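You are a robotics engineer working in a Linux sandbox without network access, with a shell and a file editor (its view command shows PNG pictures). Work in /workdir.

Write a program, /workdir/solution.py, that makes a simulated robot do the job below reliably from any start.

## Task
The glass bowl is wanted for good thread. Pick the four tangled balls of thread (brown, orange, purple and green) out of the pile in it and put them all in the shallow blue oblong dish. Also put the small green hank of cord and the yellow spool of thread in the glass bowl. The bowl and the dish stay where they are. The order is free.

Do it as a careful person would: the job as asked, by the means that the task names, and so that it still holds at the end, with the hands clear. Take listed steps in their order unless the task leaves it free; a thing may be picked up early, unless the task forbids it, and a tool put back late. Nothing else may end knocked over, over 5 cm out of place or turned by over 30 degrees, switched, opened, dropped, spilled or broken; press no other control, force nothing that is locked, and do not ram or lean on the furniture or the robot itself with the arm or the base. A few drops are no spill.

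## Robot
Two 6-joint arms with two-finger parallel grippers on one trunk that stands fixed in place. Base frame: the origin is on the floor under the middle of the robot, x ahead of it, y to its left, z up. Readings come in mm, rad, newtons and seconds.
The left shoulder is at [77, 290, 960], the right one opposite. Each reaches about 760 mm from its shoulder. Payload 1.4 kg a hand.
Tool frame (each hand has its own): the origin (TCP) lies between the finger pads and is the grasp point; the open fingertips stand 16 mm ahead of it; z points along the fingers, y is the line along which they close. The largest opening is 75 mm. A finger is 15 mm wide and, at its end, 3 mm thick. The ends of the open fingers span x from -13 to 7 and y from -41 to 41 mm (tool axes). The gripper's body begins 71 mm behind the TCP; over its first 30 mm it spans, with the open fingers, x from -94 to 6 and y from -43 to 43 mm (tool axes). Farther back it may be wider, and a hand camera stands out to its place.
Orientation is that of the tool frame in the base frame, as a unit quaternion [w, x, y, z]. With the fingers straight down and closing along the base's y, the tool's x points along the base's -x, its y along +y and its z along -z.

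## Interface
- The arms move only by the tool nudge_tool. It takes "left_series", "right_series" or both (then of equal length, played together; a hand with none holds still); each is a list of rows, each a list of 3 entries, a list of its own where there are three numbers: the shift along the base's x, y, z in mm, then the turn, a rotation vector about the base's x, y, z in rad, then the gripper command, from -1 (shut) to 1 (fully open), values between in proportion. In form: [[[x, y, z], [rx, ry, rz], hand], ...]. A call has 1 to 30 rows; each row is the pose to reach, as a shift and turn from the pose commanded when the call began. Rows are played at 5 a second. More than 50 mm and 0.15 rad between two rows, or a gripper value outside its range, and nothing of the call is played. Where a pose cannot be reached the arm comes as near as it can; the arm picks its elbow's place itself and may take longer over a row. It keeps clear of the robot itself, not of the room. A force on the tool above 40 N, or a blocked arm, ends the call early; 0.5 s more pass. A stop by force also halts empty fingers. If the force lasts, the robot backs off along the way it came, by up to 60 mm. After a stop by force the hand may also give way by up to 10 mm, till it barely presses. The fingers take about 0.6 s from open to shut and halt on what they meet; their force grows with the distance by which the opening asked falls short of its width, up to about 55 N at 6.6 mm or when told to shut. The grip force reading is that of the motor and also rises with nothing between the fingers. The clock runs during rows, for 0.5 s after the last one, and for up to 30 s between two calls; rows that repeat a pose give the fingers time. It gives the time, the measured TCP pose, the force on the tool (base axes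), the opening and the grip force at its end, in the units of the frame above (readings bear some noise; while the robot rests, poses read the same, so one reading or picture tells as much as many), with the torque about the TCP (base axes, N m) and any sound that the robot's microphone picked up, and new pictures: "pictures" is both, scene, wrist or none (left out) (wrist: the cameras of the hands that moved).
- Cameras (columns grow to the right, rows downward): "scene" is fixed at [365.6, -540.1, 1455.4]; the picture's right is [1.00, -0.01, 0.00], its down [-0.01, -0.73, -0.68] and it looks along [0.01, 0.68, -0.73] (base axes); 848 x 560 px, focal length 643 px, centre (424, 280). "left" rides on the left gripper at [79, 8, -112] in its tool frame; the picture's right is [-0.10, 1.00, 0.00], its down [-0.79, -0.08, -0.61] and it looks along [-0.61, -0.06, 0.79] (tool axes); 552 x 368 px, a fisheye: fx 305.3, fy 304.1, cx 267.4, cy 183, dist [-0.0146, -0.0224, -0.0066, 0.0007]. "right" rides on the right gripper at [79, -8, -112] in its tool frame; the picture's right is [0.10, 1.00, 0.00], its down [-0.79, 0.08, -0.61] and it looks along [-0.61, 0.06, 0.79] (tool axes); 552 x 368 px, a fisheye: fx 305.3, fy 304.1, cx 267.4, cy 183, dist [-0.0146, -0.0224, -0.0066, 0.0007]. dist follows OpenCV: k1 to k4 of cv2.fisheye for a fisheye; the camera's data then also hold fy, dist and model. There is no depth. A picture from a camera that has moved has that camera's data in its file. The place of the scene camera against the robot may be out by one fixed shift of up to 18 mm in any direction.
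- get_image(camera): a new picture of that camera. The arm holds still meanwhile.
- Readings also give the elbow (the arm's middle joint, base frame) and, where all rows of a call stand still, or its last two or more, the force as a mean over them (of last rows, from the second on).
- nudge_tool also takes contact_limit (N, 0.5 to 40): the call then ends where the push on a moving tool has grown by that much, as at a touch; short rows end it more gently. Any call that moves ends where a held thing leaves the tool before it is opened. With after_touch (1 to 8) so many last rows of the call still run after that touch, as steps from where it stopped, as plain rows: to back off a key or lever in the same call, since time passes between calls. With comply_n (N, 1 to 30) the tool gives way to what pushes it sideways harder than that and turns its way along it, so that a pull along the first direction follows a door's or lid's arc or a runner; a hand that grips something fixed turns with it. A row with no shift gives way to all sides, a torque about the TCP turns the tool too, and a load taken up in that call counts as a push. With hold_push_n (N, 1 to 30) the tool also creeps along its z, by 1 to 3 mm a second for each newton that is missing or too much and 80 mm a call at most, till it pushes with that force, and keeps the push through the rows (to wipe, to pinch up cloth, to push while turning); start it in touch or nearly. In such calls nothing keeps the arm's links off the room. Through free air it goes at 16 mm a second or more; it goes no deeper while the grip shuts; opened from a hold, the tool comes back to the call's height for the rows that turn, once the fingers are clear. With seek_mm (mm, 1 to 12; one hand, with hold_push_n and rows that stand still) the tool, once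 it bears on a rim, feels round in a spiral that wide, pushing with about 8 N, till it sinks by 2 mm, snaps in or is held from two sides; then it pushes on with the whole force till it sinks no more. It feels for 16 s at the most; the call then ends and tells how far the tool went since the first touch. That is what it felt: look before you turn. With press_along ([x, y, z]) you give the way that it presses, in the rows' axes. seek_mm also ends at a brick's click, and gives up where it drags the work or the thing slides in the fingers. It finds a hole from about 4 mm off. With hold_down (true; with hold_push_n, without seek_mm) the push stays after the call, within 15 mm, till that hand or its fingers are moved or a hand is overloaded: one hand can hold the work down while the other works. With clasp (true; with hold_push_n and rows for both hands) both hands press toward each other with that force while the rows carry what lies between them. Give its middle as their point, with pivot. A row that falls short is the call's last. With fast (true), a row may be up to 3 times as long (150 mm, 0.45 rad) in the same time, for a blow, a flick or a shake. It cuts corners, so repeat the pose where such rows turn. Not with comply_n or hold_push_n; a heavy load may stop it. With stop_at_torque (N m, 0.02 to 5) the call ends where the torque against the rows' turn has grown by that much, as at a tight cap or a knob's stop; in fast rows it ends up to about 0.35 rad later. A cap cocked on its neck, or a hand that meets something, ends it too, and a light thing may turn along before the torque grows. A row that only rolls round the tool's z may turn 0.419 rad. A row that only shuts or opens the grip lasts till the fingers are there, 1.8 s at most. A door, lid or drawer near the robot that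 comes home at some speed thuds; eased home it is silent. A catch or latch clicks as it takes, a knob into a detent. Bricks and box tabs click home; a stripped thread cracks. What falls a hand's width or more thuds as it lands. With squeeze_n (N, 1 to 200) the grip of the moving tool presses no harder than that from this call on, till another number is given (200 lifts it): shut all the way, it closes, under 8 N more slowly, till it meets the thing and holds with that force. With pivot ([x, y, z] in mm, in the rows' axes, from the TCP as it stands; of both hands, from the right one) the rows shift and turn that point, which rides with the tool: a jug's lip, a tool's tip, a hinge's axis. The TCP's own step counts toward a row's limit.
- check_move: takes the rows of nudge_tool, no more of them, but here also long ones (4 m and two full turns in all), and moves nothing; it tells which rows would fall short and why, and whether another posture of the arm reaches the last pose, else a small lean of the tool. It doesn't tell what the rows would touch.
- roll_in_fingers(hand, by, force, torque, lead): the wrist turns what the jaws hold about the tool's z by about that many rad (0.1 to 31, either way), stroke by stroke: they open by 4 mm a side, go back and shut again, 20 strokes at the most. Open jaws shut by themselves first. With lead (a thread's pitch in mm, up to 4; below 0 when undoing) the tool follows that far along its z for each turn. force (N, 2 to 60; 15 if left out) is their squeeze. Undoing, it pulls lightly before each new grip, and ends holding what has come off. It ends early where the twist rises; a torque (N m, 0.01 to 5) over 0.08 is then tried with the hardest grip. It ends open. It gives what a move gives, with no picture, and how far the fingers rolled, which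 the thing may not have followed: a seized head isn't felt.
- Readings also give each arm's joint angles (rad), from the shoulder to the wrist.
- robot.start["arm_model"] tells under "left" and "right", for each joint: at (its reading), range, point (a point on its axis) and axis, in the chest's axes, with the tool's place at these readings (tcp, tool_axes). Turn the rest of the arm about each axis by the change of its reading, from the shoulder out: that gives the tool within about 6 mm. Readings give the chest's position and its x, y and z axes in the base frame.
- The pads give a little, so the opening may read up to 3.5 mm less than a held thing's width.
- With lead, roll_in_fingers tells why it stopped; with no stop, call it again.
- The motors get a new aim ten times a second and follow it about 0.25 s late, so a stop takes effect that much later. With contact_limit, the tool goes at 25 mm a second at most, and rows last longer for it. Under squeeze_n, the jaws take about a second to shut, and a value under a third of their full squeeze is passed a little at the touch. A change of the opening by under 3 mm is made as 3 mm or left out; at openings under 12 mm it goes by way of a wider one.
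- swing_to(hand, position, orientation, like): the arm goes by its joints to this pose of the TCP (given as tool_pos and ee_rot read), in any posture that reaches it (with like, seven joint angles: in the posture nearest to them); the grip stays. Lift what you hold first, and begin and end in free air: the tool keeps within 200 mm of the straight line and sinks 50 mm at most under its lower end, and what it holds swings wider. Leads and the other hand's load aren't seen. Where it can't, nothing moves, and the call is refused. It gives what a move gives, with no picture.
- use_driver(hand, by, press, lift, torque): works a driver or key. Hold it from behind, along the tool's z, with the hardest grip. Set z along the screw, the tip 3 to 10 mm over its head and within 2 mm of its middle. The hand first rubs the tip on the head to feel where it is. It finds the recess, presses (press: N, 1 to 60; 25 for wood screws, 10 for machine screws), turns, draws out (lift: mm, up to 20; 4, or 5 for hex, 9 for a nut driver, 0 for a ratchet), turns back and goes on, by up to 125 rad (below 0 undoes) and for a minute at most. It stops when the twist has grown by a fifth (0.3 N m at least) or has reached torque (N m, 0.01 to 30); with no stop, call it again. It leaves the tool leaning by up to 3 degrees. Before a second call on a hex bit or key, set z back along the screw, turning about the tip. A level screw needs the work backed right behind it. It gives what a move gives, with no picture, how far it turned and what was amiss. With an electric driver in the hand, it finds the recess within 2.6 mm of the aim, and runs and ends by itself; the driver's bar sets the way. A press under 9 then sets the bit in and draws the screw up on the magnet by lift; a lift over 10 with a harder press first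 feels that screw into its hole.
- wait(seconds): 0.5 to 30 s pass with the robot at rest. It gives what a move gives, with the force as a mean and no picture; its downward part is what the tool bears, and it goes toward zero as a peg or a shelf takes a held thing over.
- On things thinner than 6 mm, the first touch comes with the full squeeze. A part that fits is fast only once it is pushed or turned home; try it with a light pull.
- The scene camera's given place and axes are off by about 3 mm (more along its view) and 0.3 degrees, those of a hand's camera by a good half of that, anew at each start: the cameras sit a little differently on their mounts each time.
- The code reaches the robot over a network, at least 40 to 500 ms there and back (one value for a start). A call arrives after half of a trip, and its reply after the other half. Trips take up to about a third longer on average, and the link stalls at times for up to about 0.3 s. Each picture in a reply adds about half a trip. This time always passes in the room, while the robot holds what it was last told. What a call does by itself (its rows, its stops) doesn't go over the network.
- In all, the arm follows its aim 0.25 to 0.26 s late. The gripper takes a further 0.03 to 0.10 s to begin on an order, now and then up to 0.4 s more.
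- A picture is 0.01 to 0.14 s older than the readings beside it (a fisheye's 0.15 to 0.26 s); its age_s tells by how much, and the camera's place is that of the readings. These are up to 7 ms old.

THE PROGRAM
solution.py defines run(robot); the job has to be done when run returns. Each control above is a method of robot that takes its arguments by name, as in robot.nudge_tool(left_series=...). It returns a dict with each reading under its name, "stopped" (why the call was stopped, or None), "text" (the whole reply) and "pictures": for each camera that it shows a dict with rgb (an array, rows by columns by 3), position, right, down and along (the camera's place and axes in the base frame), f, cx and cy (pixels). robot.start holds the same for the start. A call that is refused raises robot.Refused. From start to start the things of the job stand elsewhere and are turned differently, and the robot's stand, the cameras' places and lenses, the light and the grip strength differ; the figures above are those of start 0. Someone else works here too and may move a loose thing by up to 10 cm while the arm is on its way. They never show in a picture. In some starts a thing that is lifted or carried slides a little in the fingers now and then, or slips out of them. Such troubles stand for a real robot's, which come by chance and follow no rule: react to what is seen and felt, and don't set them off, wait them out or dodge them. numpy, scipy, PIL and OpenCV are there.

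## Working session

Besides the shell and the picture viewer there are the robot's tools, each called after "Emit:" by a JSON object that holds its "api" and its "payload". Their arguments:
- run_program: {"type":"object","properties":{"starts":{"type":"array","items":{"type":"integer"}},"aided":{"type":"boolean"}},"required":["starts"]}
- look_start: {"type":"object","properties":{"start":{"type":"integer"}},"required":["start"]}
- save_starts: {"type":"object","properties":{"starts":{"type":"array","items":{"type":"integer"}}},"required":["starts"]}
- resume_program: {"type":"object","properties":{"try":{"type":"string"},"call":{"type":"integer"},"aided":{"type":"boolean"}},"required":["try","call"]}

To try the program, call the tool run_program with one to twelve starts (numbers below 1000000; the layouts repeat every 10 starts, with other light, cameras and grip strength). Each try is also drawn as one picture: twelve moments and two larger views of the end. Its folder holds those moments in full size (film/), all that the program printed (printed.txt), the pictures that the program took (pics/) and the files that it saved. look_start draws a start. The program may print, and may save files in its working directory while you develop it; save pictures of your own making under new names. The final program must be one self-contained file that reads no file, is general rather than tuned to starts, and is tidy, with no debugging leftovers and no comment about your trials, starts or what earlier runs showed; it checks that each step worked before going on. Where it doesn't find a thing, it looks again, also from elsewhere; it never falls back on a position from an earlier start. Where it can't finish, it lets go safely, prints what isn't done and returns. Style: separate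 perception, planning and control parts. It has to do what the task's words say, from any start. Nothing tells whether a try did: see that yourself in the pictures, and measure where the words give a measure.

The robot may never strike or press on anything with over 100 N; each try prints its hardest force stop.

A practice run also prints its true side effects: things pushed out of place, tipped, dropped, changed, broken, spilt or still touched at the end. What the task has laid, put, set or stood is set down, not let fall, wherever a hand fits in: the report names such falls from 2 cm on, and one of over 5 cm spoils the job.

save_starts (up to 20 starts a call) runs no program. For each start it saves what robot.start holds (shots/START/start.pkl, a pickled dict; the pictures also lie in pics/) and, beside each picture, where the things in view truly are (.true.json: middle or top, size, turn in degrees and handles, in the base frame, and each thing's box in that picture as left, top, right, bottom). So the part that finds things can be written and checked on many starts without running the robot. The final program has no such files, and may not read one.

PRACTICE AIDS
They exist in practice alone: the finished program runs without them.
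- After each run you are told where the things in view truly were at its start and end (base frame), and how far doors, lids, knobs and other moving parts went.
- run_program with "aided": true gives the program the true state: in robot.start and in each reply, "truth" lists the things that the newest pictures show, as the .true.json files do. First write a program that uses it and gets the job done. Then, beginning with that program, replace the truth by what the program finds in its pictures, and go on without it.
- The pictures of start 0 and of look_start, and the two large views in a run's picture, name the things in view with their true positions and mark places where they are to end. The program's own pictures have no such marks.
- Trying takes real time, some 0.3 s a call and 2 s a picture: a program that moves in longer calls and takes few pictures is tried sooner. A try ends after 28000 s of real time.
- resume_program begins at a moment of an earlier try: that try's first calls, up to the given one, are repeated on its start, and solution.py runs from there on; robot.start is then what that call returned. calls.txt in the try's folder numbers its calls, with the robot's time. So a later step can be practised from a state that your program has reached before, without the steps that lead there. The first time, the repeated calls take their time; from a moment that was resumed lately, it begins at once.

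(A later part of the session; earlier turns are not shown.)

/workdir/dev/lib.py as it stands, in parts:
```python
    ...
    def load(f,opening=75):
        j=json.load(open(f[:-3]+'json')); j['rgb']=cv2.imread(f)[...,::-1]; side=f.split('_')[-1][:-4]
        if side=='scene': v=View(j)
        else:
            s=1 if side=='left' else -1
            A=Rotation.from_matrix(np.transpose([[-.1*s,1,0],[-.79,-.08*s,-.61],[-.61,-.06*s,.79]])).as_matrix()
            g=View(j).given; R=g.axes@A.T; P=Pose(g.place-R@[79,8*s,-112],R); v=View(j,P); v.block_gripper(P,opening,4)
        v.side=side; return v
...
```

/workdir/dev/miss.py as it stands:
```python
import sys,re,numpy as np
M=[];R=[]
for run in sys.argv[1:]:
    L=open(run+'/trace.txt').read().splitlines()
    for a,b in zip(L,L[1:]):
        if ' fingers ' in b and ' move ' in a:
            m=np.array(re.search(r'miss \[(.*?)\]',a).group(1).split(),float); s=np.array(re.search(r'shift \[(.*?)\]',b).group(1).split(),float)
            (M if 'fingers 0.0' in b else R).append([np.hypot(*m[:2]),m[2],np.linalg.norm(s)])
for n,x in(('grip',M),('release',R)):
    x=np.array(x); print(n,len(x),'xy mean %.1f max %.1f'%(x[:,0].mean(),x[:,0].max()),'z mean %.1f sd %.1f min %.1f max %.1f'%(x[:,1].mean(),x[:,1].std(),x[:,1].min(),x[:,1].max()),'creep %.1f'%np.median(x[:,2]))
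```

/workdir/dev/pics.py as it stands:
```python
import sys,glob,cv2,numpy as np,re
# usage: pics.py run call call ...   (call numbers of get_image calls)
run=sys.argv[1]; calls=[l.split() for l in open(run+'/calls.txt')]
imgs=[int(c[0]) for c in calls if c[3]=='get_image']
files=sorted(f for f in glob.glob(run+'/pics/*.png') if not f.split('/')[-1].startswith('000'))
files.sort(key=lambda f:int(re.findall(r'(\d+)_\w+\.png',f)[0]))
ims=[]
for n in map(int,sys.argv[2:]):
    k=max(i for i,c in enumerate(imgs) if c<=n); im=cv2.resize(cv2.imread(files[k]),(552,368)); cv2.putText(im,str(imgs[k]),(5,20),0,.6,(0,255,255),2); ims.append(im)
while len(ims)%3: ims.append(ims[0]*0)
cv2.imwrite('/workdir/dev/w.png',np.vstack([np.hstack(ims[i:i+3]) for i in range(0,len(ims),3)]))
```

Emit:
{"api": "run_program", "payload": {"starts": [30,31,34,37,39], "aided": true}}

```text
start 30: the program ran to its end; ended at 287 s after 139 calls; force stops 0; side effects: none; picture: runs/009_start30/film.png
truly, at the start (base frame, mm): thread tangle middle [521.0, 54.0, 798.0], turned -93.0 degrees; washing tablet dish middle [470.0, -139.0, 750.0], turned -90.0 degrees; thread tangle middle [520.0, 26.0, 767.0], turned -90.0 degrees; thread tangle middle [541.0, 62.0, 767.0], turned -90.0 degrees; thread tangle middle [499.0, 62.0, 767.0], turned -90.0 degrees; cord hank middle [590.0, 235.0, 754.0], turned -160.0 degrees; glass bowl middle [520.0, 50.0, 768.0], turned -90.0 degrees; thread spool middle [432.0, 159.0, 770.0], turned -160.0 degrees; mouse middle [497.0, -272.0, 759.0], turned -76.0 degrees; desk mat middle [562.0, -78.0, 741.0], turned -89.0 degrees; laptop cord middle [651.0, 186.0, 747.0]; order slip middle [563.0, 368.0, 740.0], its own corners [[474.0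, 466.0, 740.0], [438.0, 323.0, 740.0], [652.0, 269.0, 740.0], [687.0, 413.0, 740.0]], 100% lying open; stapler arm middle [543.0, 434.0, 764.0], turned to -0.0 degrees (shut 0.0, open 7.0)
truly, at the end (base frame, mm): thread tangle middle [456.0, -176.0, 765.0], turned -104.0 degrees; washing tablet dish middle [471.0, -140.0, 750.0], turned -90.0 degrees; thread tangle middle [489.0, -189.0, 765.0], turned 162.0 degrees; thread tangle middle [441.0, -108.0, 764.0], turned -111.0 degrees; thread tangle middle [499.0, -98.0, 764.0], turned -68.0 degrees; cord hank middle [539.0, 53.0, 760.0], turned -110.0 degrees; glass bowl middle [520.0, 50.0, 768.0], turned -90.0 degrees; thread spool middle [495.0, 57.0, 777.0], turned -160.0 degrees; printer output tray middle [405.0, -471.0, 761.0], slid to 75.0 (shut 0.0, open 85.0); newspaper middle [370.0, -610.0, 896.0], its own corners [[562.0, -486.0, 896.0], [182.0, -479.0, 896.0], [178.0, -734.0, 897.0], [558.0, -741.0, 897.0]], 100% lying open; scanner lid middle [374.0, -624.0, 890.0], turned to -0.0 degrees (shut 0.0, open 70.0); mouse middle [497.0, -272.0, 759.0], turned -76.0 degrees; sheet of paper middle [405.0, -620.0, 897.0], its own corners [[565.0, -534.0, 897.0], [270.0, -498.0, 897.0], [245.0, -706.0, 896.0], [539.0, -742.0, 896.0]], 100% lying open; stapler arm middle [543.0, 434.0, 764.0], turned to -0.0 degrees (shut 0.0, open 7.0); ink tank printer middle [405.0, -670.0, 874.0], turned 180.0 degrees; order slip middle [563.0, 368.0, 740.0], its own corners [[474.0, 466.0, 740.0], [438.0, 323.0, 740.0], [652.0, 269.0, 740.0], [687.0, 413.0, 740.0]], 100% lying open
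truly, parts that move: stapler arm turns from 0 (shut) to 7 (open) degrees: -0 at the start, -0 to -0 on the way, -0 at the end; printer output tray slides from 0 (shut) to 85 (open) mm: 75 at the start, 75 to 75 on the way, 75 at the end; scanner lid turns from 0 (shut) to 70 (open) degrees: -0 at the start, -0 to -0 on the way, -0 at the end; laptop lid turns from 0 (shut) to 105 (open) degrees: -0 at the start, -0 to -0 on the way, -0 at the end; printer power key slides from 0 (shut) to 3 (open) mm: -0 at the start, -0 to -0 on the way, -0 at the end; printer copy key slides from 0 (shut) to 3 (open) mm: -0 at the start, -0 to -0 on the way, -0 at the end
Done: the four balls are in the dish; the hank and the spool are in the bowl.

start 31: the program ran to its end; ended at 355 s after 153 calls; force stops 0; side effects: none; picture: runs/009_start31/film.png
truly, at the start (base frame, mm): thread tangle middle [521.0, 54.0, 798.0], turned -93.0 degrees; washing tablet dish middle [470.0, -139.0, 750.0], turned -90.0 degrees; thread tangle middle [520.0, 26.0, 767.0], turned -90.0 degrees; thread tangle middle [541.0, 62.0, 767.0], turned -90.0 degrees; thread tangle middle [499.0, 62.0, 767.0], turned -90.0 degrees; cord hank middle [509.0, 165.0, 754.0], turned 139.0 degrees; glass bowl middle [520.0, 50.0, 768.0], turned -90.0 degrees; thread spool middle [430.0, 157.0, 770.0], turned 82.0 degrees; mouse middle [497.0, -272.0, 759.0], turned -76.0 degrees; desk mat middle [562.0, -78.0, 741.0], turned -89.0 degrees; printer output tray middle [405.0, -471.0, 761.0], slid to 75.0 (shut 0.0, open 85.0); order slip middle [563.0, 368.0, 740.0], its own corners [[474.0, 466.0, 740.0], [438.0, 323.0, 740.0], [652.0, 269.0, 740.0], [687.0, 413.0, 740.0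]], 100% lying open; laptop cord middle [651.0, 186.0, 747.0]; stapler arm middle [543.0, 434.0, 764.0], turned to -0.0 degrees (shut 0.0, open 7.0)
truly, at the end (base frame, mm): thread tangle middle [496.0, -108.0, 764.0], turned -88.0 degrees; washing tablet dish middle [470.0, -139.0, 750.0], turned -90.0 degrees; thread tangle middle [489.0, -186.0, 765.0], turned -168.0 degrees; thread tangle middle [455.0, -101.0, 764.0], turned -129.0 degrees; thread tangle middle [454.0, -181.0, 764.0], turned -51.0 degrees; cord hank middle [512.0, 36.0, 760.0], turned 172.0 degrees; glass bowl middle [520.0, 50.0, 768.0], turned -90.0 degrees; thread spool middle [507.0, 68.0, 777.0], turned 129.0 degrees; printer output tray middle [405.0, -471.0, 761.0], slid to 75.0 (shut 0.0, open 85.0); newspaper middle [370.0, -610.0, 896.0], its own corners [[562.0, -486.0, 896.0], [182.0, -479.0, 896.0], [178.0, -734.0, 897.0], [558.0, -741.0, 897.0]], 100% lying open; scanner lid middle [374.0, -624.0, 890.0], turned to -0.0 degrees (shut 0.0, open 70.0); mouse middle [497.0, -272.0, 759.0], turned -76.0 degrees; sheet of paper middle [405.0, -620.0, 897.0], its own corners [[565.0, -534.0, 897.0], [270.0, -498.0, 897.0], [245.0, -706.0, 896.0], [539.0, -742.0, 896.0]], 100% lying open; stapler arm middle [543.0, 434.0, 764.0], turned to -0.0 degrees (shut 0.0, open 7.0); ink tank printer middle [405.0, -670.0, 874.0], turned 180.0 degrees; order slip middle [563.0, 368.0, 740.0], its own corners [[474.0, 466.0, 740.0], [438.0, 323.0, 740.0], [652.0, 269.0, 740.0], [687.0, 413.0, 740.0]], 100% lying open
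truly, parts that move: printer output tray slides from 0 (shut) to 85 (open) mm: 75 at the start, 75 to 75 on the way, 75 at the end; stapler arm turns from 0 (shut) to 7 (open) degrees: -0 at the start, -0 to -0 on the way, -0 at the end; scanner lid turns from 0 (shut) to 70 (open) degrees: -0 at the start, -0 to -0 on the way, -0 at the end; laptop lid turns from 0 (shut) to 105 (open) degrees: -0 at the start, -0 to -0 on the way, -0 at the end; printer power key slides from 0 (shut) to 3 (open) mm: -0 at the start, -0 to -0 on the way, -0 at the end; printer copy key slides from 0 (shut) to 3 (open) mm: -0 at the start, -0 to -0 on the way, -0 at the end; print head slides from 0 (shut) to 180 (open) mm: 0 at the start, 0 to 0 on the way, 0 at the end
Setback: the orange ball is not where it was set down
Done: the four balls are in the dish; the hank and the spool are in the bowl.

start 34: the program ran to its end; ended at 492 s after 197 calls; force stops 0; side effects: none; picture: runs/009_start34/film.png
truly, at the start (base frame, mm): thread tangle middle [521.0, 54.0, 798.0], turned -93.0 degrees; washing tablet dish middle [470.0, -139.0, 750.0], turned -90.0 degrees; thread tangle middle [520.0, 26.0, 767.0], turned -90.0 degrees; thread tangle middle [541.0, 62.0, 767.0], turned -90.0 degrees; thread tangle middle [499.0, 62.0, 767.0], turned -90.0 degrees; cord hank middle [647.0, 123.0, 761.0], turned 11.0 degrees; glass bowl middle [520.0, 50.0, 768.0], turned -90.0 degrees; thread spool middle [432.0, 186.0, 770.0], turned -100.0 degrees; mouse middle [497.0, -272.0, 759.0], turned -76.0 degrees; desk mat middle [562.0, -78.0, 741.0], turned -89.0 degrees; order slip middle [563.0, 368.0, 740.0], its own corners [[474.0, 466.0, 740.0],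 [438.0, 323.0, 740.0], [652.0, 269.0, 740.0], [687.0, 413.0, 740.0]], 100% lying open; laptop cord middle [651.0, 186.0, 747.0]
truly, at the end (base frame, mm): thread tangle middle [465.0, -160.0, 762.0], turned 17.0 degrees; washing tablet dish middle [470.0, -139.0, 750.0], turned -90.0 degrees; thread tangle middle [445.0, -102.0, 764.0], turned -162.0 degrees; thread tangle middle [502.0, -181.0, 762.0], turned -178.0 degrees; thread tangle middle [488.0, -101.0, 764.0], turned -87.0 degrees; cord hank middle [512.0, 27.0, 763.0], turned -30.0 degrees; glass bowl middle [521.0, 50.0, 768.0], turned -90.0 degrees; thread spool middle [521.0, 67.0, 777.0], turned -82.0 degrees; printer output tray middle [405.0, -471.0, 761.0], slid to 75.0 (shut 0.0, open 85.0); newspaper middle [370.0, -610.0, 896.0], its own corners [[562.0, -486.0, 896.0], [182.0, -479.0, 896.0], [178.0, -734.0, 897.0], [558.0, -741.0, 897.0]], 100% lying open; scanner lid middle [374.0, -624.0, 890.0], turned to -0.0 degrees (shut 0.0, open 70.0); mouse middle [497.0, -272.0, 759.0], turned -76.0 degrees; sheet of paper middle [405.0, -620.0, 897.0], its own corners [[565.0, -534.0, 897.0], [270.0, -498.0, 897.0], [245.0, -706.0, 896.0], [539.0, -742.0, 896.0]], 100% lying open; stapler arm middle [543.0, 434.0, 764.0], turned to -0.0 degrees (shut 0.0, open 7.0); ink tank printer middle [405.0, -670.0, 874.0], turned 180.0 degrees; order slip middle [563.0, 368.0, 740.0], its own corners [[474.0, 466.0, 740.0], [438.0, 323.0, 740.0], [652.0, 269.0, 740.0], [687.0, 413.0, 740.0]], 100% lying open
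truly, parts that move: stapler arm turns from 0 (shut) to 7 (open) degrees: -0 at the start, -0 to -0 on the way, -0 at the end; printer output tray slides from 0 (shut) to 85 (open) mm: 75 at the start, 75 to 75 on the way, 75 at the end; scanner lid turns from 0 (shut) to 70 (open) degrees: -0 at the start, -0 to -0 on the way, -0 at the end; laptop lid turns from 0 (shut) to 105 (open) degrees: -0 at the start, -0 to -0 on the way, -0 at the end; printer power key slides from 0 (shut) to 3 (open) mm: -0 at the start, -0 to -0 on the way, -0 at the end; printer copy key slides from 0 (shut) to 3 (open) mm: -0 at the start, -0 to -0 on the way, -0 at the end; extension board switch turns from -7 (shut) to 7 (open) degrees: 7 at the start, 7 to 7 on the way, 7 at the end; printer cleaning key slides from 0 (shut) to 3 (open) mm: -0 at the start, -0 to -0 on the way, -0 at the end
Setback: the brown ball is not where it was set down
Setback: the purple ball is not where it was set down
Setback: the left hand did not get to its place
Setback: the left hand did not get to its place
Done: the four balls are in the dish; the hank and the spool are in the bowl.

start 37: the program ran to its end; ended at 903 s after 331 calls; force stops 0; side effects: none; picture: runs/009_start37/film.png
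truly, at the start (base frame, mm): thread tangle middle [571.0, 104.0, 798.0], turned -93.0 degrees; washing tablet dish middle [520.0, -89.0, 750.0], turned -90.0 degrees; thread tangle middle [570.0, 76.0, 767.0], turned -90.0 degrees; thread tangle middle [591.0, 112.0, 767.0], turned -90.0 degrees; thread tangle middle [549.0, 112.0, 767.0], turned -90.0 degrees; cord hank middle [661.0, 169.0, 753.0], turned -155.0 degrees; glass bowl middle [570.0, 100.0, 768.0], turned -90.0 degrees; thread spool middle [485.0, 230.0, 770.0], turned -28.0 degrees; mouse middle [547.0, -222.0, 759.0], turned -76.0 degrees; desk mat middle [612.0, -28.0, 741.0], turned -89.0 degrees
truly, at the end (base frame, mm): thread tangle middle [508.0, -59.0, 764.0], turned -67.0 degrees; washing tablet dish middle [521.0, -89.0, 750.0], turned -90.0 degrees; thread tangle middle [538.0, -36.0, 766.0], turned -122.0 degrees; thread tangle middle [545.0, -116.0, 764.0], turned -98.0 degrees; thread tangle middle [508.0, -136.0, 765.0], turned -58.0 degrees; cord hank middle [556.0, 77.0, 764.0], turned 166.0 degrees; glass bowl middle [570.0, 99.0, 768.0], turned -89.0 degrees; thread spool middle [576.0, 117.0, 777.0], turned 13.0 degrees; newspaper middle [420.0, -560.0, 896.0], its own corners [[612.0, -436.0, 896.0], [232.0, -429.0, 896.0], [228.0, -684.0, 897.0], [608.0, -691.0, 897.0]], 100% lying open; printer output tray middle [455.0, -421.0, 761.0], slid to 75.0 (shut 0.0, open 85.0); scanner lid middle [424.0, -574.0, 890.0], turned to -0.0 degrees (shut 0.0, open 70.0); sheet of paper middle [455.0, -570.0, 897.0], its own corners [[615.0, -484.0, 897.0], [320.0, -448.0, 897.0], [295.0, -656.0, 896.0], [589.0, -692.0, 896.0]], 100% lying open; mouse middle [547.0, -222.0, 759.0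], turned -76.0 degrees; ink tank printer middle [455.0, -620.0, 874.0], turned 180.0 degrees
truly, parts that move: scanner lid turns from 0 (shut) to 70 (open) degrees: -0 at the start, -0 to -0 on the way, -0 at the end; printer output tray slides from 0 (shut) to 85 (open) mm: 75 at the start, 75 to 75 on the way, 75 at the end; stapler arm turns from 0 (shut) to 7 (open) degrees: -0 at the start, -0 to -0 on the way, -0 at the end; laptop lid turns from 0 (shut) to 105 (open) degrees: -0 at the start, -0 to -0 on the way, -0 at the end; printer power key slides from 0 (shut) to 3 (open) mm: -0 at the start, -0 to -0 on the way, -0 at the end; printer copy key slides from 0 (shut) to 3 (open) mm: -0 at the start, -0 to -0 on the way, -0 at the end; extension board switch turns from -7 (shut) to 7 (open) degrees: 7 at the start, 7 to 7 on the way, 7 at the end; print head slides from 0 (shut) to 180 (open) mm: 0 at the start, 0 to 0 on the way, 0 at the end
Setback: the orange ball is not under the fingers
Setback: the hank is not under the fingers
Setback: the left hand did not get to its place
Setback: the left hand did not get to its place
Setback: the left hand did not get to its place
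Setback: the left hand did not get to its place
Setback: the left hand did not get to its place
Setback: the fingers did not get a proper grip on the hank
Done: the four balls are in the dish; the hank and the spool are in the bowl.

start 39: the program ran to its end; ended at 317 s after 135 calls; force stops 0; side effects: none; picture: runs/009_start39/film.png
truly, at the start (base frame, mm): thread tangle middle [521.0, 4.0, 798.0], turned -93.0 degrees; washing tablet dish middle [470.0, -189.0, 750.0], turned -90.0 degrees; thread tangle middle [520.0, -24.0, 767.0], turned -90.0 degrees; thread tangle middle [541.0, 12.0, 767.0], turned -90.0 degrees; thread tangle middle [499.0, 12.0, 767.0], turned -90.0 degrees; cord hank middle [564.0, 114.0, 757.0], turned 106.0 degrees; glass bowl middle [520.0, 0.0, 768.0], turned -90.0 degrees; thread spool middle [441.0, 112.0, 770.0], turned 90.0 degrees; mouse middle [497.0, -322.0, 759.0], turned -76.0 degrees; desk mat middle [562.0, -128.0, 741.0], turned -89.0 degrees; order slip middle [563.0, 318.0, 740.0], its own corners [[474.0, 416.0, 740.0], [438.0, 273.0, 740.0], [652.0, 219.0, 740.0], [687.0, 363.0, 740.0]], 100% lying open; stapler arm middle [543.0, 384.0, 764.0], turned to -0.0 degrees (shut 0.0, open 7.0); stapler middle [555.0, 376.0, 750.0], turned -125.0 degrees
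truly, at the end (base frame, mm): thread tangle middle [500.0, -227.0, 767.0], turned 105.0 degrees; washing tablet dish middle [470.0, -189.0, 750.0], turned -90.0 degrees; thread tangle middle [446.0, -155.0, 764.0], turned -170.0 degrees; thread tangle middle [440.0, -235.0, 764.0], turned -114.0 degrees; thread tangle middle [487.0, -155.0, 764.0], turned -83.0 degrees; cord hank middle [538.0, -11.0, 760.0], turned 44.0 degrees; glass bowl middle [520.0, 0.0, 768.0], turned -90.0 degrees; thread spool middle [510.0, 15.0, 777.0], turned 89.0 degrees; mouse middle [497.0, -322.0, 759.0], turned -76.0 degrees; printer output tray middle [405.0, -521.0, 761.0], slid to 75.0 (shut 0.0, open 85.0); newspaper middle [370.0, -660.0, 896.0], its own corners [[562.0, -536.0, 896.0], [182.0, -529.0, 896.0], [178.0, -784.0, 897.0], [558.0, -791.0, 897.0]], 100% lying open; stapler arm middle [543.0, 384.0, 764.0], turned to -0.0 degrees (shut 0.0, open 7.0); scanner lid middle [374.0, -674.0, 890.0], turned to -0.0 degrees (shut 0.0, open 70.0); sheet of paper middle [405.0, -670.0, 897.0], its own corners [[565.0, -584.0, 897.0], [270.0, -548.0, 897.0], [245.0, -756.0, 896.0], [539.0, -792.0, 896.0]], 100% lying open; order slip middle [563.0, 318.0, 740.0], its own corners [[474.0, 416.0, 740.0], [438.0, 273.0, 740.0], [652.0, 219.0, 740.0], [687.0, 363.0, 740.0]], 100% lying open; stapler middle [555.0, 376.0, 750.0], turned -125.0 degrees
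truly, parts that move: stapler arm turns from 0 (shut) to 7 (open) degrees: -0 at the start, -0 to -0 on the way, -0 at the end; printer output tray slides from 0 (shut) to 85 (open) mm: 75 at the start, 75 to 75 on the way, 75 at the end; scanner lid turns from 0 (shut) to 70 (open) degrees: -0 at the start, -0 to -0 on the way, -0 at the end; laptop lid turns from 0 (shut) to 105 (open) degrees: -0 at the start, -0 to -0 on the way, -0 at the end; extension board switch turns from -7 (shut) to 7 (open) degrees: 7 at the start, 7 to 7 on the way, 7 at the end; printer power key slides from 0 (shut) to 3 (open) mm: -0 at the start, -0 to -0 on the way, -0 at the end; printer copy key slides from 0 (shut) to 3 (open) mm: -0 at the start, -0 to -0 on the way, -0 at the end
Done: the four balls are in the dish; the hank and the spool are in the bowl.
```

```bash
cd /workdir; grep -v register runs/009_start37/trace.txt | grep -i "hank\|SETBACK\|move left\|fingers" | awk '$1>230' | cut -c1-160 | head -90
```

```text
 233.8 #89   move left z39 miss [ 0.2 -0.6  6.1] turn 0.5 F [-2.   1.8  2.9] op 24.5
 236.2 #90   move left z23 miss [-0.4  0.7  2.5] turn 0.4 F [-3.7  5.3  3.2] op 24.5
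 237.9 #91   move left z23 miss [ 2.8 -0.1  2.2] turn 0.7 F [-5.6  6.1  4. ] op 24.5
 239.8 #92   fingers 49.75459180444277 -> 49.5 force 0.0 shift [ 2.  -1.5  2.3]
 242.4 #93   move left z90 miss [ -3.9   3.5 -13.9] turn 1.4 F [-0.7  0.7 -2.2] op 49.5
 244.1 #94   move left z90 miss [0.1 0.1 0.6] turn 0.3 F [ 1.1  0.4 -1.3] op 49.5
 256.1 #99   move left z52 miss [-1.8 -1.   1.5] turn 0.2 F [0.4 0.3 1.3] op 47.5
 258.7 #101   move left z49 miss [ 0.6 -0.4 -0.2] turn 0.1 F [ 0.8 -0.4  2.1] op 47.5
 261.0 #102   move left z27 miss [ 0.6  0.1 -0.5] turn 0.1 F [-1.   0.2  1.8] op 47.5
 263.8 #103   fingers 0.0 -> 28.3 force 4.9 shift [ 0.   0.  -0.5]
 266.7 #104   move left z89 miss [-1.6  2.  -6.9] turn 0.6 F [-0.2 -0.5 -1.6] op 24.8
 275.4 #108   move left z41 miss [-1.1  1.  -2. ] turn 0.4 F [ 1.  -1.   0.6] op 24.8
 277.5 #109   move left z25 miss [-0.7  1.9 -0.1] turn 0.4 F [-2.7  3.1  1.5] op 24.8
 279.4 #110   fingers 49.95545182232394 -> 49.9 force 0.0 shift [ 0.9 -4.4  3.3]
 281.9 #111   move left z90 miss [ -2.8   2.7 -10.7] turn 1.5 F [-1.5  1.7  0.5] op 49.9
 283.6 #112   move left z90 miss [ -1.6   3.  -12.2] turn 1.0 F [-2.6  2.2  1. ] op 49.9
 290.9 #116   follow hank True [0.7 0.5 0. ] 0.89/0.83 err[7.4 2.8 1. ]
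 290.9 #116 GRIP hank left cost 54.9 op 55 at [661.3 165.4 758.3] tilt 39 slope -12 roll 25 lee 46 in tool [-3.  0. 10.]
 295.6 #117   move left z43 miss [3.3 0.3 1.7] turn 0.4 F [-0.5 -0.6  1. ] op 54.9
 295.6 #118   follow hank False [0. 0. 0.] 0.05/0.41 err[7.4 2.8 1. ]
 295.6 #118 SETBACK the hank is not under the fingers
 298.7 #119   move left z120 miss [ -2.   -0.7 -10.3] turn 0.9 F [ 2.  -0.5 -1. ] op 54.9
 300.4 #120   move left z120 miss [0.6 0.1 2.4] turn 0.2 F [ 1.3 -1.  -2.1] op 54.9
 337.6 #135     hank (array([668.9, 165.1, 752.7]), array([ 1. ,  0.1, -0.1]), '0.64', 'err[6.4 2.3 1.4]')
 352.4 #138   follow hank True [-1.1 -1.7  0. ] 0.77/0.75 err[5.3 0.7 1.4]
 352.4 #138 GRIP hank left cost 52.1 op 52 at [663.7 172.1 758. ] tilt 45 slope 6 roll -36 lee 47 in tool [-3. -3. 10.]
 357.4 #139   move left z43 miss [ 3.1 -0.6  2.3] turn 0.9 F [-0.4  0.6  2.2] op 51.8
 357.4 #140   follow hank True [-0.4 -0.   0. ] 0.76/0.66 err[4.9 0.6 1.4]
 359.8 #141   move left z41 miss [2.2 0.6 1.1] turn 0.6 F [ 4.9 -0.4  1.3] op 51.8
 362.1 #142   move left z18 miss [ 8.2 -5.6 20.4] turn 2.9 F [-7.2  2.2  6.5] op 52.0
 362.1 #142 SETBACK the left hand did not get to its place
 364.8 #143   move left z120 miss [-14.2   3.9 -31.1] turn 3.8 F [ 0.6  0.2 -2.6] op 51.8
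 367.0 #144   move left z120 miss [-0.   0.3 -2.5] turn 0.2 F [ 2.2 -0.5 -2. ] op 51.8
 404.8 #159     hank (array([665.4, 167.3, 752.3]), array([-1. ,  0. ,  0.1]), '0.57', 'err[5.9 2.5 0.9]')
 420.2 #162   follow hank True [-1.  -1.1  0. ] 0.84/0.81 err[4.9 1.4 0.9]
 420.2 #162 GRIP hank left cost 42.2 op 42 at [657.4 171.  758.4] tilt 38 slope -6 roll -14 lee 29 in tool [-3. -0. 10.]
 425.2 #163   move left z43 miss [ 1.6 -2.5  2.1] turn 0.6 F [1.8 0.2 1.4] op 40.9
 425.2 #164   follow hank True [-0.6  1.1  0. ] 0.80/0.77 err[4.3 2.5 0.9]
 427.7 #165   move left z41 miss [1.7 0.7 1.5] turn 0.4 F [ 7.3 -0.9  1.7] op 40.9
 430.0 #166   move left z18 miss [ 4.  -2.  20.7] turn 1.1 F [-12.9   2.6   9.2] op 40.9
 430.0 #166 SETBACK the left hand did not get to its place
 432.8 #167   move left z120 miss [ -8.4   1.9 -31.8] turn 2.0 F [ 2.2  0.2 -1.9] op 40.9
 434.9 #168   move left z120 miss [0.9 0.4 2.6] turn 0.3 F [-0.9  0.2 -1.8] op 40.9
 453.8 #175   move left z131 miss [-1.1 -1.4 -8.8] turn 0.7 F [0. 0. 0.] op 74.9
 472.6 #183     hank (array([666.2, 166.7, 752.3]), array([ 1. ,  0. , -0.1]), '0.57', 'err[5.8 2.9 1. ]')
 488.7 #186   follow hank True [-0.1  0.1  0. ] 0.92/0.86 err[5.7 3.  1. ]
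 488.7 #186 GRIP hank left cost 51.3 op 37 at [659.5 170.2 755.7] tilt 38 slope -6 roll 13 lee 42 in tool [-3. -3.  7.]
 493.6 #187   move left z40 miss [ 0.4 -2.1  4.3] turn 0.5 F [ 1.8 -0.5  2.8] op 38.0
 493.6 #188   follow hank True [-1.5  0.2  0. ] 0.89/0.84 err[4.2 3.2 1. ]
 497.0 #189   move left z15 miss [ 1.3 -2.1 25.9] turn 1.0 F [-11.4   1.9  11.1] op 38.0
 497.0 #189 SETBACK the left hand did not get to its place
 499.7 #190   move left z120 miss [ -2.6   1.9 -34.2] turn 0.6 F [-0.2 -0.6 -1.5] op 38.0
 501.8 #191   move left z120 miss [ 0.1  0.5 -1.1] turn 0.2 F [-0.7 -0.2 -3.3] op 38.0
 539.5 #206     hank (array([666.5, 166.6, 752.5]), array([ 1. ,  0. , -0.1]), '0.58', 'err[6.  2.8 1.1]')
 556.6 #209   follow hank True [-1.3 -1.1  0. ] 0.81/0.78 err[4.8 1.7 1.1]
 556.6 #209 GRIP hank left cost 55.6 op 52 at [659.3 171.6 758.5] tilt 38 slope 6 roll -37 lee 30 in tool [-3. -0. 10.]
 561.5 #210   move left z43 miss [ 2.  -4.   1.4] turn 0.8 F [0.9 0.3 1.1] op 52.9
 561.5 #211   follow hank True [-0.7  0.5  0. ] 0.75/0.72 err[4.1 2.2 1.1]
 563.9 #212   move left z40 miss [ 2.8 -2.4  2.7] turn 0.9 F [ 5.1 -0.3  0.4] op 52.9
 565.6 #213   move left z37 miss [ 2.7 -1.6  3.9] turn 0.8 F [1.5 0.3 3.8] op 52.9
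 567.9 #214   move left z18 miss [ 8.2 -5.6 17.2] turn 2.3 F [-5.9  0.6  6.7] op 52.9
 567.9 #214 SETBACK the left hand did not get to its place
 570.6 #215   move left z120 miss [-16.7   6.3 -29.1] turn 4.1 F [-0.7  0.  -2.7] op 52.9
 572.6 #216   move left z120 miss [3.9 0.3 9.1] turn 0.9 F [ 2.7 -1.1 -1.3] op 52.9
 609.9 #231     hank (array([663.3, 169.4, 752.5]), array([-1. ,  0.1,  0.1]), '0.60', 'err[5.9 2.6 1.2]')
 627.9 #234   follow hank True [ 0.1 -0.2  0. ] 0.90/0.83 err[5.9 2.4 1.2]
 627.9 #234 GRIP hank left cost 47.2 op 45 at [655.4 172.1 758.6] tilt 38 slope 0 roll -7 lee 43 in tool [-3.  0. 10.]
 633.2 #235   move left z43 miss [-0.  -1.3  1. ] turn 0.9 F [-0.9  0.8  0.6] op 43.9
 633.2 #236   follow hank True [-1.2  0.9  0. ] 0.85/0.80 err[4.7 3.3 1.2]
 636.3 #237   move left z18 miss [ 4.4  1.4 11.6] turn 0.5 F [-8.8  1.3  5.6] op 43.9
 636.3 #237 SETBACK the left hand did not get to its place
 639.2 #238   move left z120 miss [ -4.4   1.5 -21.5] turn 1.2 F [-0.2 -0.3 -2.5] op 43.9
 641.2 #239   move left z120 miss [ 0.7 -0.1  0.4] turn 0.0 F [ 0.1  0.1 -2.4] op 43.9
 645.5 #240   move left z260 miss [0.3 1.  9.7] turn 1.7 F [ 1.9 -1.1  0.5] op 75.1
 679.6 #254     hank (array([661.8, 171.3, 752.6]), array([-1. ,  0.2,  0.1]), '0.61', 'err[5.4 2.5 1.2]')
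 701.5 #257   follow hank True [-0.9  0.2  0. ] 0.89/0.90 err[4.4 2.7 1.2]
 701.5 #257 GRIP hank left cost 36.9 op 60 at [659.1 173.4 762.7] tilt 31 slope -6 roll 114 lee 11 in tool [-3.  0. 10.]
 706.6 #258   move left z47 miss [ 0.2 -1.8  2.3] turn 0.5 F [-2.5  0.   1.7] op 61.0
 706.6 #259   follow hank True [-0.1  0.9  0. ] 0.93/0.91 err[4.4 3.5 1.2]
 709.7 #260   move left z22 miss [ 1.2 -1.3  1. ] turn 0.3 F [-8.2  0.5  1.8] op 61.0
 712.6 #261   fingers 0.0 -> 45.0 force 10.5 shift [2.1 0.6 0.7]
 714.5 #262   fingers 60.0 -> 60.1 force 0.0 shift [-1.4  0.1 -3.2]
 714.5 #262 SETBACK the fingers did not get a proper grip on the hank
 717.4 #263   move left z120 miss [-0.1  1.2 -2.8] turn 0.4 F [ 4.4  0.1 -0.2] op 60.1
 757.7 #278     hank (array([668.4, 170.8, 752.7]), array([ 1. ,  0. , -0.1]), '0.60', 'err[5.9 3.  1.4]')
 777.5 #281   follow hank True [-0.4  0.2  0. ] 0.88/0.82 err[5.5 3.2 1.4]
 777.5 #281 GRIP hank left cost 41.6 op 37 at [659.5 170.1 758.8] tilt 38 slope -6 roll 22 lee 40 in tool [-3. -0. 10.]
 782.7 #282   move left z43 miss [2.7 2.4 1.6] turn 0.7 F [ 0.2 -1.2  2.1] op 37.4
 782.7 #283   follow hank True [2.1 1.  0. ] 0.61/0.62 err[7.6 4.2 1.4]
 785.7 #284   move left z18 miss [ 1.1 -0.7  3.8] turn 0.5 F [-2.6  1.7  3.3] op 37.4
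```

```bash
cd /workdir; grep -v register runs/009_start34/trace.txt | grep -B7 "SETBACK" | cut -c1-160 | head -60; python dev/miss.py runs/009*
```

```text
  68.8 #26 release brown ball right cost 2.5 op 50 at [ 447.3 -175.8  766.6] tilt 0 slope 0 roll -16 lee 90
  72.9 #27   move right z43 miss [ 0.9 -0.1  2.2] turn 0.4 F [0.8 0.1 1.3] op 22.9
  75.0 #28   move right z27 miss [0.4 0.5 1.9] turn 0.2 F [1.8 1.6 3.4] op 22.9
  76.8 #29   fingers 49.67188588847 -> 49.9 force 0.0 shift [ 0.2 -0.1 -0.4]
  79.2 #30   move right z90 miss [-1.2 -1.3 -3.6] turn 0.6 F [ 0.3  0.1 -1.3] op 49.9
  81.1 #32   follow brown ball False [0. 0. 0.] -0.82/0.90 err[-11.2 -19.    5.3]
  81.1 #32   hold brown ball [-5.9 -0.   3.5] -> None
  81.1 #32 SETBACK the brown ball is not where it was set down
--
 224.7 #91 release purple ball right cost 9.8 op 50 at [ 486.2 -186.7  767. ] tilt 0 slope 0 roll -31 lee 61
 229.8 #92   move right z43 miss [ 1.2 -0.3  5.2] turn 0.7 F [0.  0.5 0.7] op 22.6
 232.1 #93   move right z27 miss [-0.5 -1.2  1. ] turn 0.5 F [-0.1  0.4  1.7] op 22.6
 233.9 #94   fingers 49.651839164550196 -> 49.4 force 0.0 shift [-0.5  0.3  0.2]
 236.3 #95   move right z90 miss [-3.7 -0.1 -5.9] turn 0.8 F [ 0.6 -0.8 -2.1] op 49.4
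 238.2 #97   follow purple ball False [0. 0. 0.] -0.15/0.99 err[-12.2 -11.5   4.4]
 238.2 #97   hold purple ball [-3.1  0.1  3.9] -> None
 238.2 #97 SETBACK the purple ball is not where it was set down
--
 290.4 #115   follow hank True [-0.3 -0.3  0. ] 0.82/0.77 err[ 3.  -1.5  2.5]
 290.4 #115 GRIP hank left cost 27.4 op 37 at [645.1 128.3 762.2] tilt 38 slope -6 roll 15 lee 24 in tool [-3. -3.  4.]
 294.9 #116   move left z48 miss [ 1.5 -1.5  1.5] turn 0.7 F [-1.8  0.1  1.6] op 37.0
 294.9 #117   follow hank True [-1.6 -0.4  0. ] 0.81/0.76 err[ 1.4 -1.9  2.5]
 297.1 #118   move left z46 miss [ 2.2 -1.6  1.7] turn 0.8 F [-3.   0.9  0.9] op 37.0
 298.8 #119   move left z42 miss [ 1.8 -1.5  3.8] turn 0.7 F [-3.   0.1  3.4] op 37.0
 301.0 #120   move left z23 miss [ 4.5 -2.9 22.6] turn 1.4 F [-4.3  1.3  8.4] op 37.0
 301.0 #120 SETBACK the left hand did not get to its place
--
 369.5 #146   move left z90 miss [-2.2  0.5 -9.2] turn 0.7 F [ 1.3 -1.2 -1.3] op 19.7
 371.1 #147   move left z90 miss [ 1.  -0.6  1.5] turn 0.2 F [ 3.7 -0.3 -0.6] op 19.7
 376.6 #150   hold hank [-4.4 -0.   6.1] -> (array([-2.1,  0.1,  6.9]), 'turn', array([ 0. , -2.7,  0. ]), '0.90/0.57')
 376.6 #150   follow bowl True [ 2.2 -2.6  0. ] err[  2.2  -2.6 -26. ]
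 376.6 #150 release hank left cost 6.8 op 39 at [544.4  49.3 768. ] tilt 12 slope -12 roll 102 lee 32
 380.5 #151   move left z44 miss [1.  0.1 4.8] turn 0.5 F [-2.   1.2  1.3] op 18.9
 382.5 #152   move left z28 miss [ 1.6 -1.  13.1] turn 0.7 F [ 4.1 -2.1  6.7] op 18.9
 382.5 #152 SETBACK the left hand did not get to its place
grip 31 xy mean 1.4 max 4.1 z mean -0.9 sd 1.6 min -5.1 max 2.9 creep 1.3
release 30 xy mean 1.6 max 5.6 z mean 0.4 sd 1.6 min -2.4 max 4.5 creep 1.4
```

```bash
cd /workdir; python dev/pics.py runs/009_start37 116 118 162 164 188 257 259 281 283; cp dev/w.png dev/w1.png;  python dev/pics.py runs/009_start34 115 117 150
```

```text
(no output)
```

View /workdir/dev/w1.png

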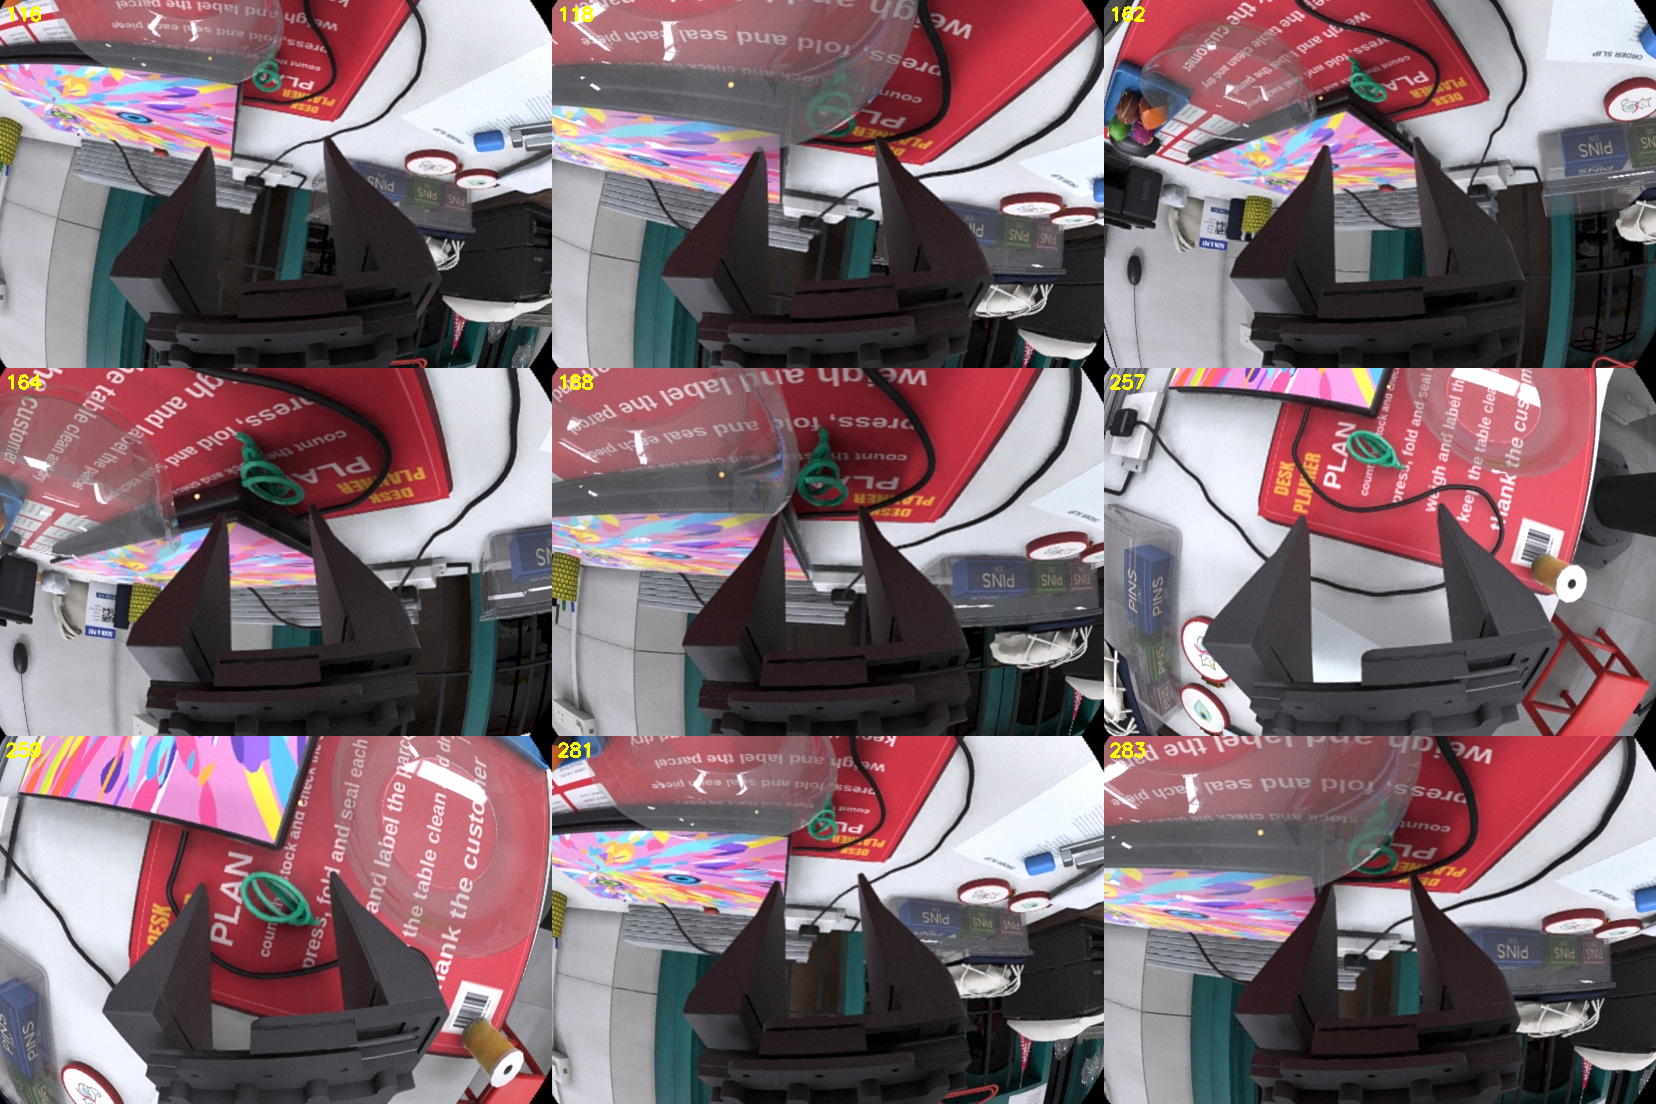

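View /workdir/dev/w.png

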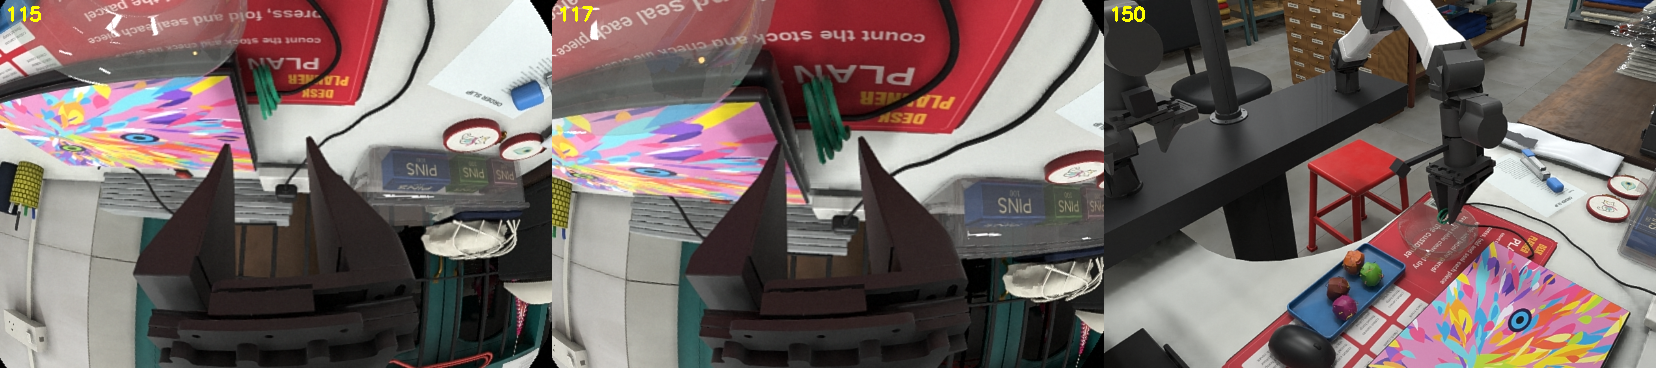

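```bash
cd /workdir; grep -A10 "survey" runs/009_start37/trace.txt | grep "survey\|laptop (\|bowl (\|hank (" | cut -c1-150 | head -16; ls shots; python - <<'EOF'
import json,glob
for s in (4,7):
  for f in sorted(glob.glob(f'/workdir/shots/{s}/pics/*.true.json')+glob.glob(f'/workdir/shots/{s}/*.true.json')):
    j=json.load(open(f))
    for t in (j if isinstance(j,list) else j.get('things',[])):
        if 'laptop' in t['name'] or 'hank' in t['name']: print(s,f[-20:],t)
EOF
```

```text
  38.4 #16 survey: desk 740.4 marks 268 views 7 cpu 5.2 off [ 1.5 -6.2 -1.6]
  38.4 #16     bowl (array([571.5,  93.8, 740.4]), '', '', 'err[  0.   0. -26.]')
  38.4 #16     laptop (array([782.5, -30.7, 740.4]), '', '0.84', 'err[ 6.   0.5 -8. ]')
  38.4 #16     hank (array([669.3, 165.1, 752.2]), array([ 1. ,  0.1, -0.1]), '0.60', 'err[6.9 2.3 0.8]')
 147.4 #57 survey: desk 740.4 marks 268 views 7 cpu 6.4 off [ 1.5 -6.2 -1.6]
 147.4 #57     bowl (array([571.5,  94.2, 740.4]), '', '', 'err[  0.1   0.4 -26. ]')
 147.4 #57     laptop (array([783.5, -31.1, 740.4]), '', '0.83', 'err[ 7.   0.1 -8. ]')
 147.4 #57     hank (array([669.2, 165.1, 752.4]), array([ 1. ,  0.1, -0.1]), '0.60', 'err[6.7 2.3 1. ]')
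 337.6 #135 survey: desk 740.4 marks 268 views 7 cpu 4.2 off [ 1.5 -6.2 -1.6]
 337.6 #135     bowl (array([571.5,  94.1, 740.4]), '', '', 'err[  0.1   0.3 -26. ]')
 337.6 #135     laptop (array([783.9, -30.6, 740.4]), '', '0.83', 'err[ 7.4  0.6 -8. ]')
 337.6 #135     hank (array([668.9, 165.1, 752.7]), array([ 1. ,  0.1, -0.1]), '0.64', 'err[6.4 2.3 1.4]')
 404.8 #159 survey: desk 740.4 marks 268 views 7 cpu 6.1 off [ 1.5 -6.2 -1.6]
 404.8 #159     bowl (array([571.4,  94.2, 740.4]), '', '', 'err[ -0.    0.4 -26. ]')
 404.8 #159     laptop (array([782.4, -31. , 740.4]), '', '0.83', 'err[ 6.   0.2 -8. ]')
 404.8 #159     hank (array([665.4, 167.3, 752.3]), array([-1. ,  0. ,  0.1]), '0.57', 'err[5.9 2.5 0.9]')
0
1
10
11
12
13
14
15
16
17
18
19
2
3
4
5
6
7
8
9
4 s/000_left.true.json {'name': 'cord hank', 'centre': [647.0, 123.0, 761.0], 'size': [50.0, 28.0, 22.0], 'yaw': 11.0, 'tilt': 81, 'foot_top_z': [742.0, 780.0], 'box': [222, 225, 237, 253]}
4 s/000_left.true.json {'name': 'laptop cord', 'centre': [651.0, 186.0, 747.0], 'corners': [[885.0, 135.0, 784.0], [525.0, 222.0, 743.0], [488.0, 155.0, 745.0], [885.0, 135.0, 784.0]], 'top_z': 784.0, 'box': [219, 152, 304, 309]}
4 /000_right.true.json {'name': 'cord hank', 'centre': [647.0, 123.0, 761.0], 'size': [50.0, 28.0, 22.0], 'yaw': 11.0, 'tilt': 81, 'foot_top_z': [742.0, 780.0]}
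4 /000_right.true.json {'name': 'laptop cord', 'centre': [651.0, 186.0, 747.0], 'corners': [[885.0, 135.0, 784.0], [525.0, 222.0, 743.0], [488.0, 155.0, 745.0], [885.0, 135.0, 784.0]], 'top_z': 784.0, 'box': [389, 203, 421, 240]}
4 /000_scene.true.json {'name': 'cord hank', 'centre': [647.0, 123.0, 761.0], 'size': [50.0, 28.0, 22.0], 'yaw': 11.0, 'tilt': 81, 'foot_top_z': [742.0, 780.0], 'box': [600, 403, 632, 426]}
4 /000_scene.true.json {'name': 'laptop cord', 'centre': [651.0, 186.0, 747.0], 'corners': [[885.0, 135.0, 784.0], [525.0, 222.0, 743.0], [488.0, 155.0, 745.0], [885.0, 135.0, 784.0]], 'top_z': 784.0, 'box': [540, 323, 804, 560]}
7 s/000_left.true.json {'name': 'cord hank', 'centre': [661.0, 169.0, 753.0], 'size': [50.0, 28.0, 22.0], 'yaw': -155.0, 'tilt': 180, 'foot_top_z': [742.0, 764.0], 'box': [223, 231, 239, 257]}
7 s/000_left.true.json {'name': 'laptop cord', 'centre': [701.0, 236.0, 747.0], 'corners': [[935.0, 185.0, 784.0], [575.0, 272.0, 743.0], [538.0, 205.0, 745.0], [935.0, 185.0, 784.0]], 'top_z': 784.0, 'box': [225, 184, 307, 313]}
7 /000_right.true.json {'name': 'cord hank', 'centre': [661.0, 169.0, 753.0], 'size': [50.0, 28.0, 22.0], 'yaw': -155.0, 'tilt': 180, 'foot_top_z': [742.0, 764.0]}
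7 /000_right.true.json {'name': 'laptop cord', 'centre': [701.0, 236.0, 747.0], 'corners': [[935.0, 185.0, 784.0], [575.0, 272.0, 743.0], [538.0, 205.0, 745.0], [935.0, 185.0, 784.0]], 'top_z': 784.0, 'box': [329, 206, 409, 314]}
7 /000_scene.true.json {'name': 'cord hank', 'centre': [661.0, 169.0, 753.0], 'size': [50.0, 28.0, 22.0], 'yaw': -155.0, 'tilt': 180, 'foot_top_z': [742.0, 764.0], 'box': [276, 504, 325, 535]}
7 /000_scene.true.json {'name': 'laptop cord', 'centre': [701.0, 236.0, 747.0], 'corners': [[935.0, 185.0, 784.0], [575.0, 272.0, 743.0], [538.0, 205.0, 745.0], [935.0, 185.0, 784.0]], 'top_z': 784.0, 'box': [232, 487, 438, 560]}
```

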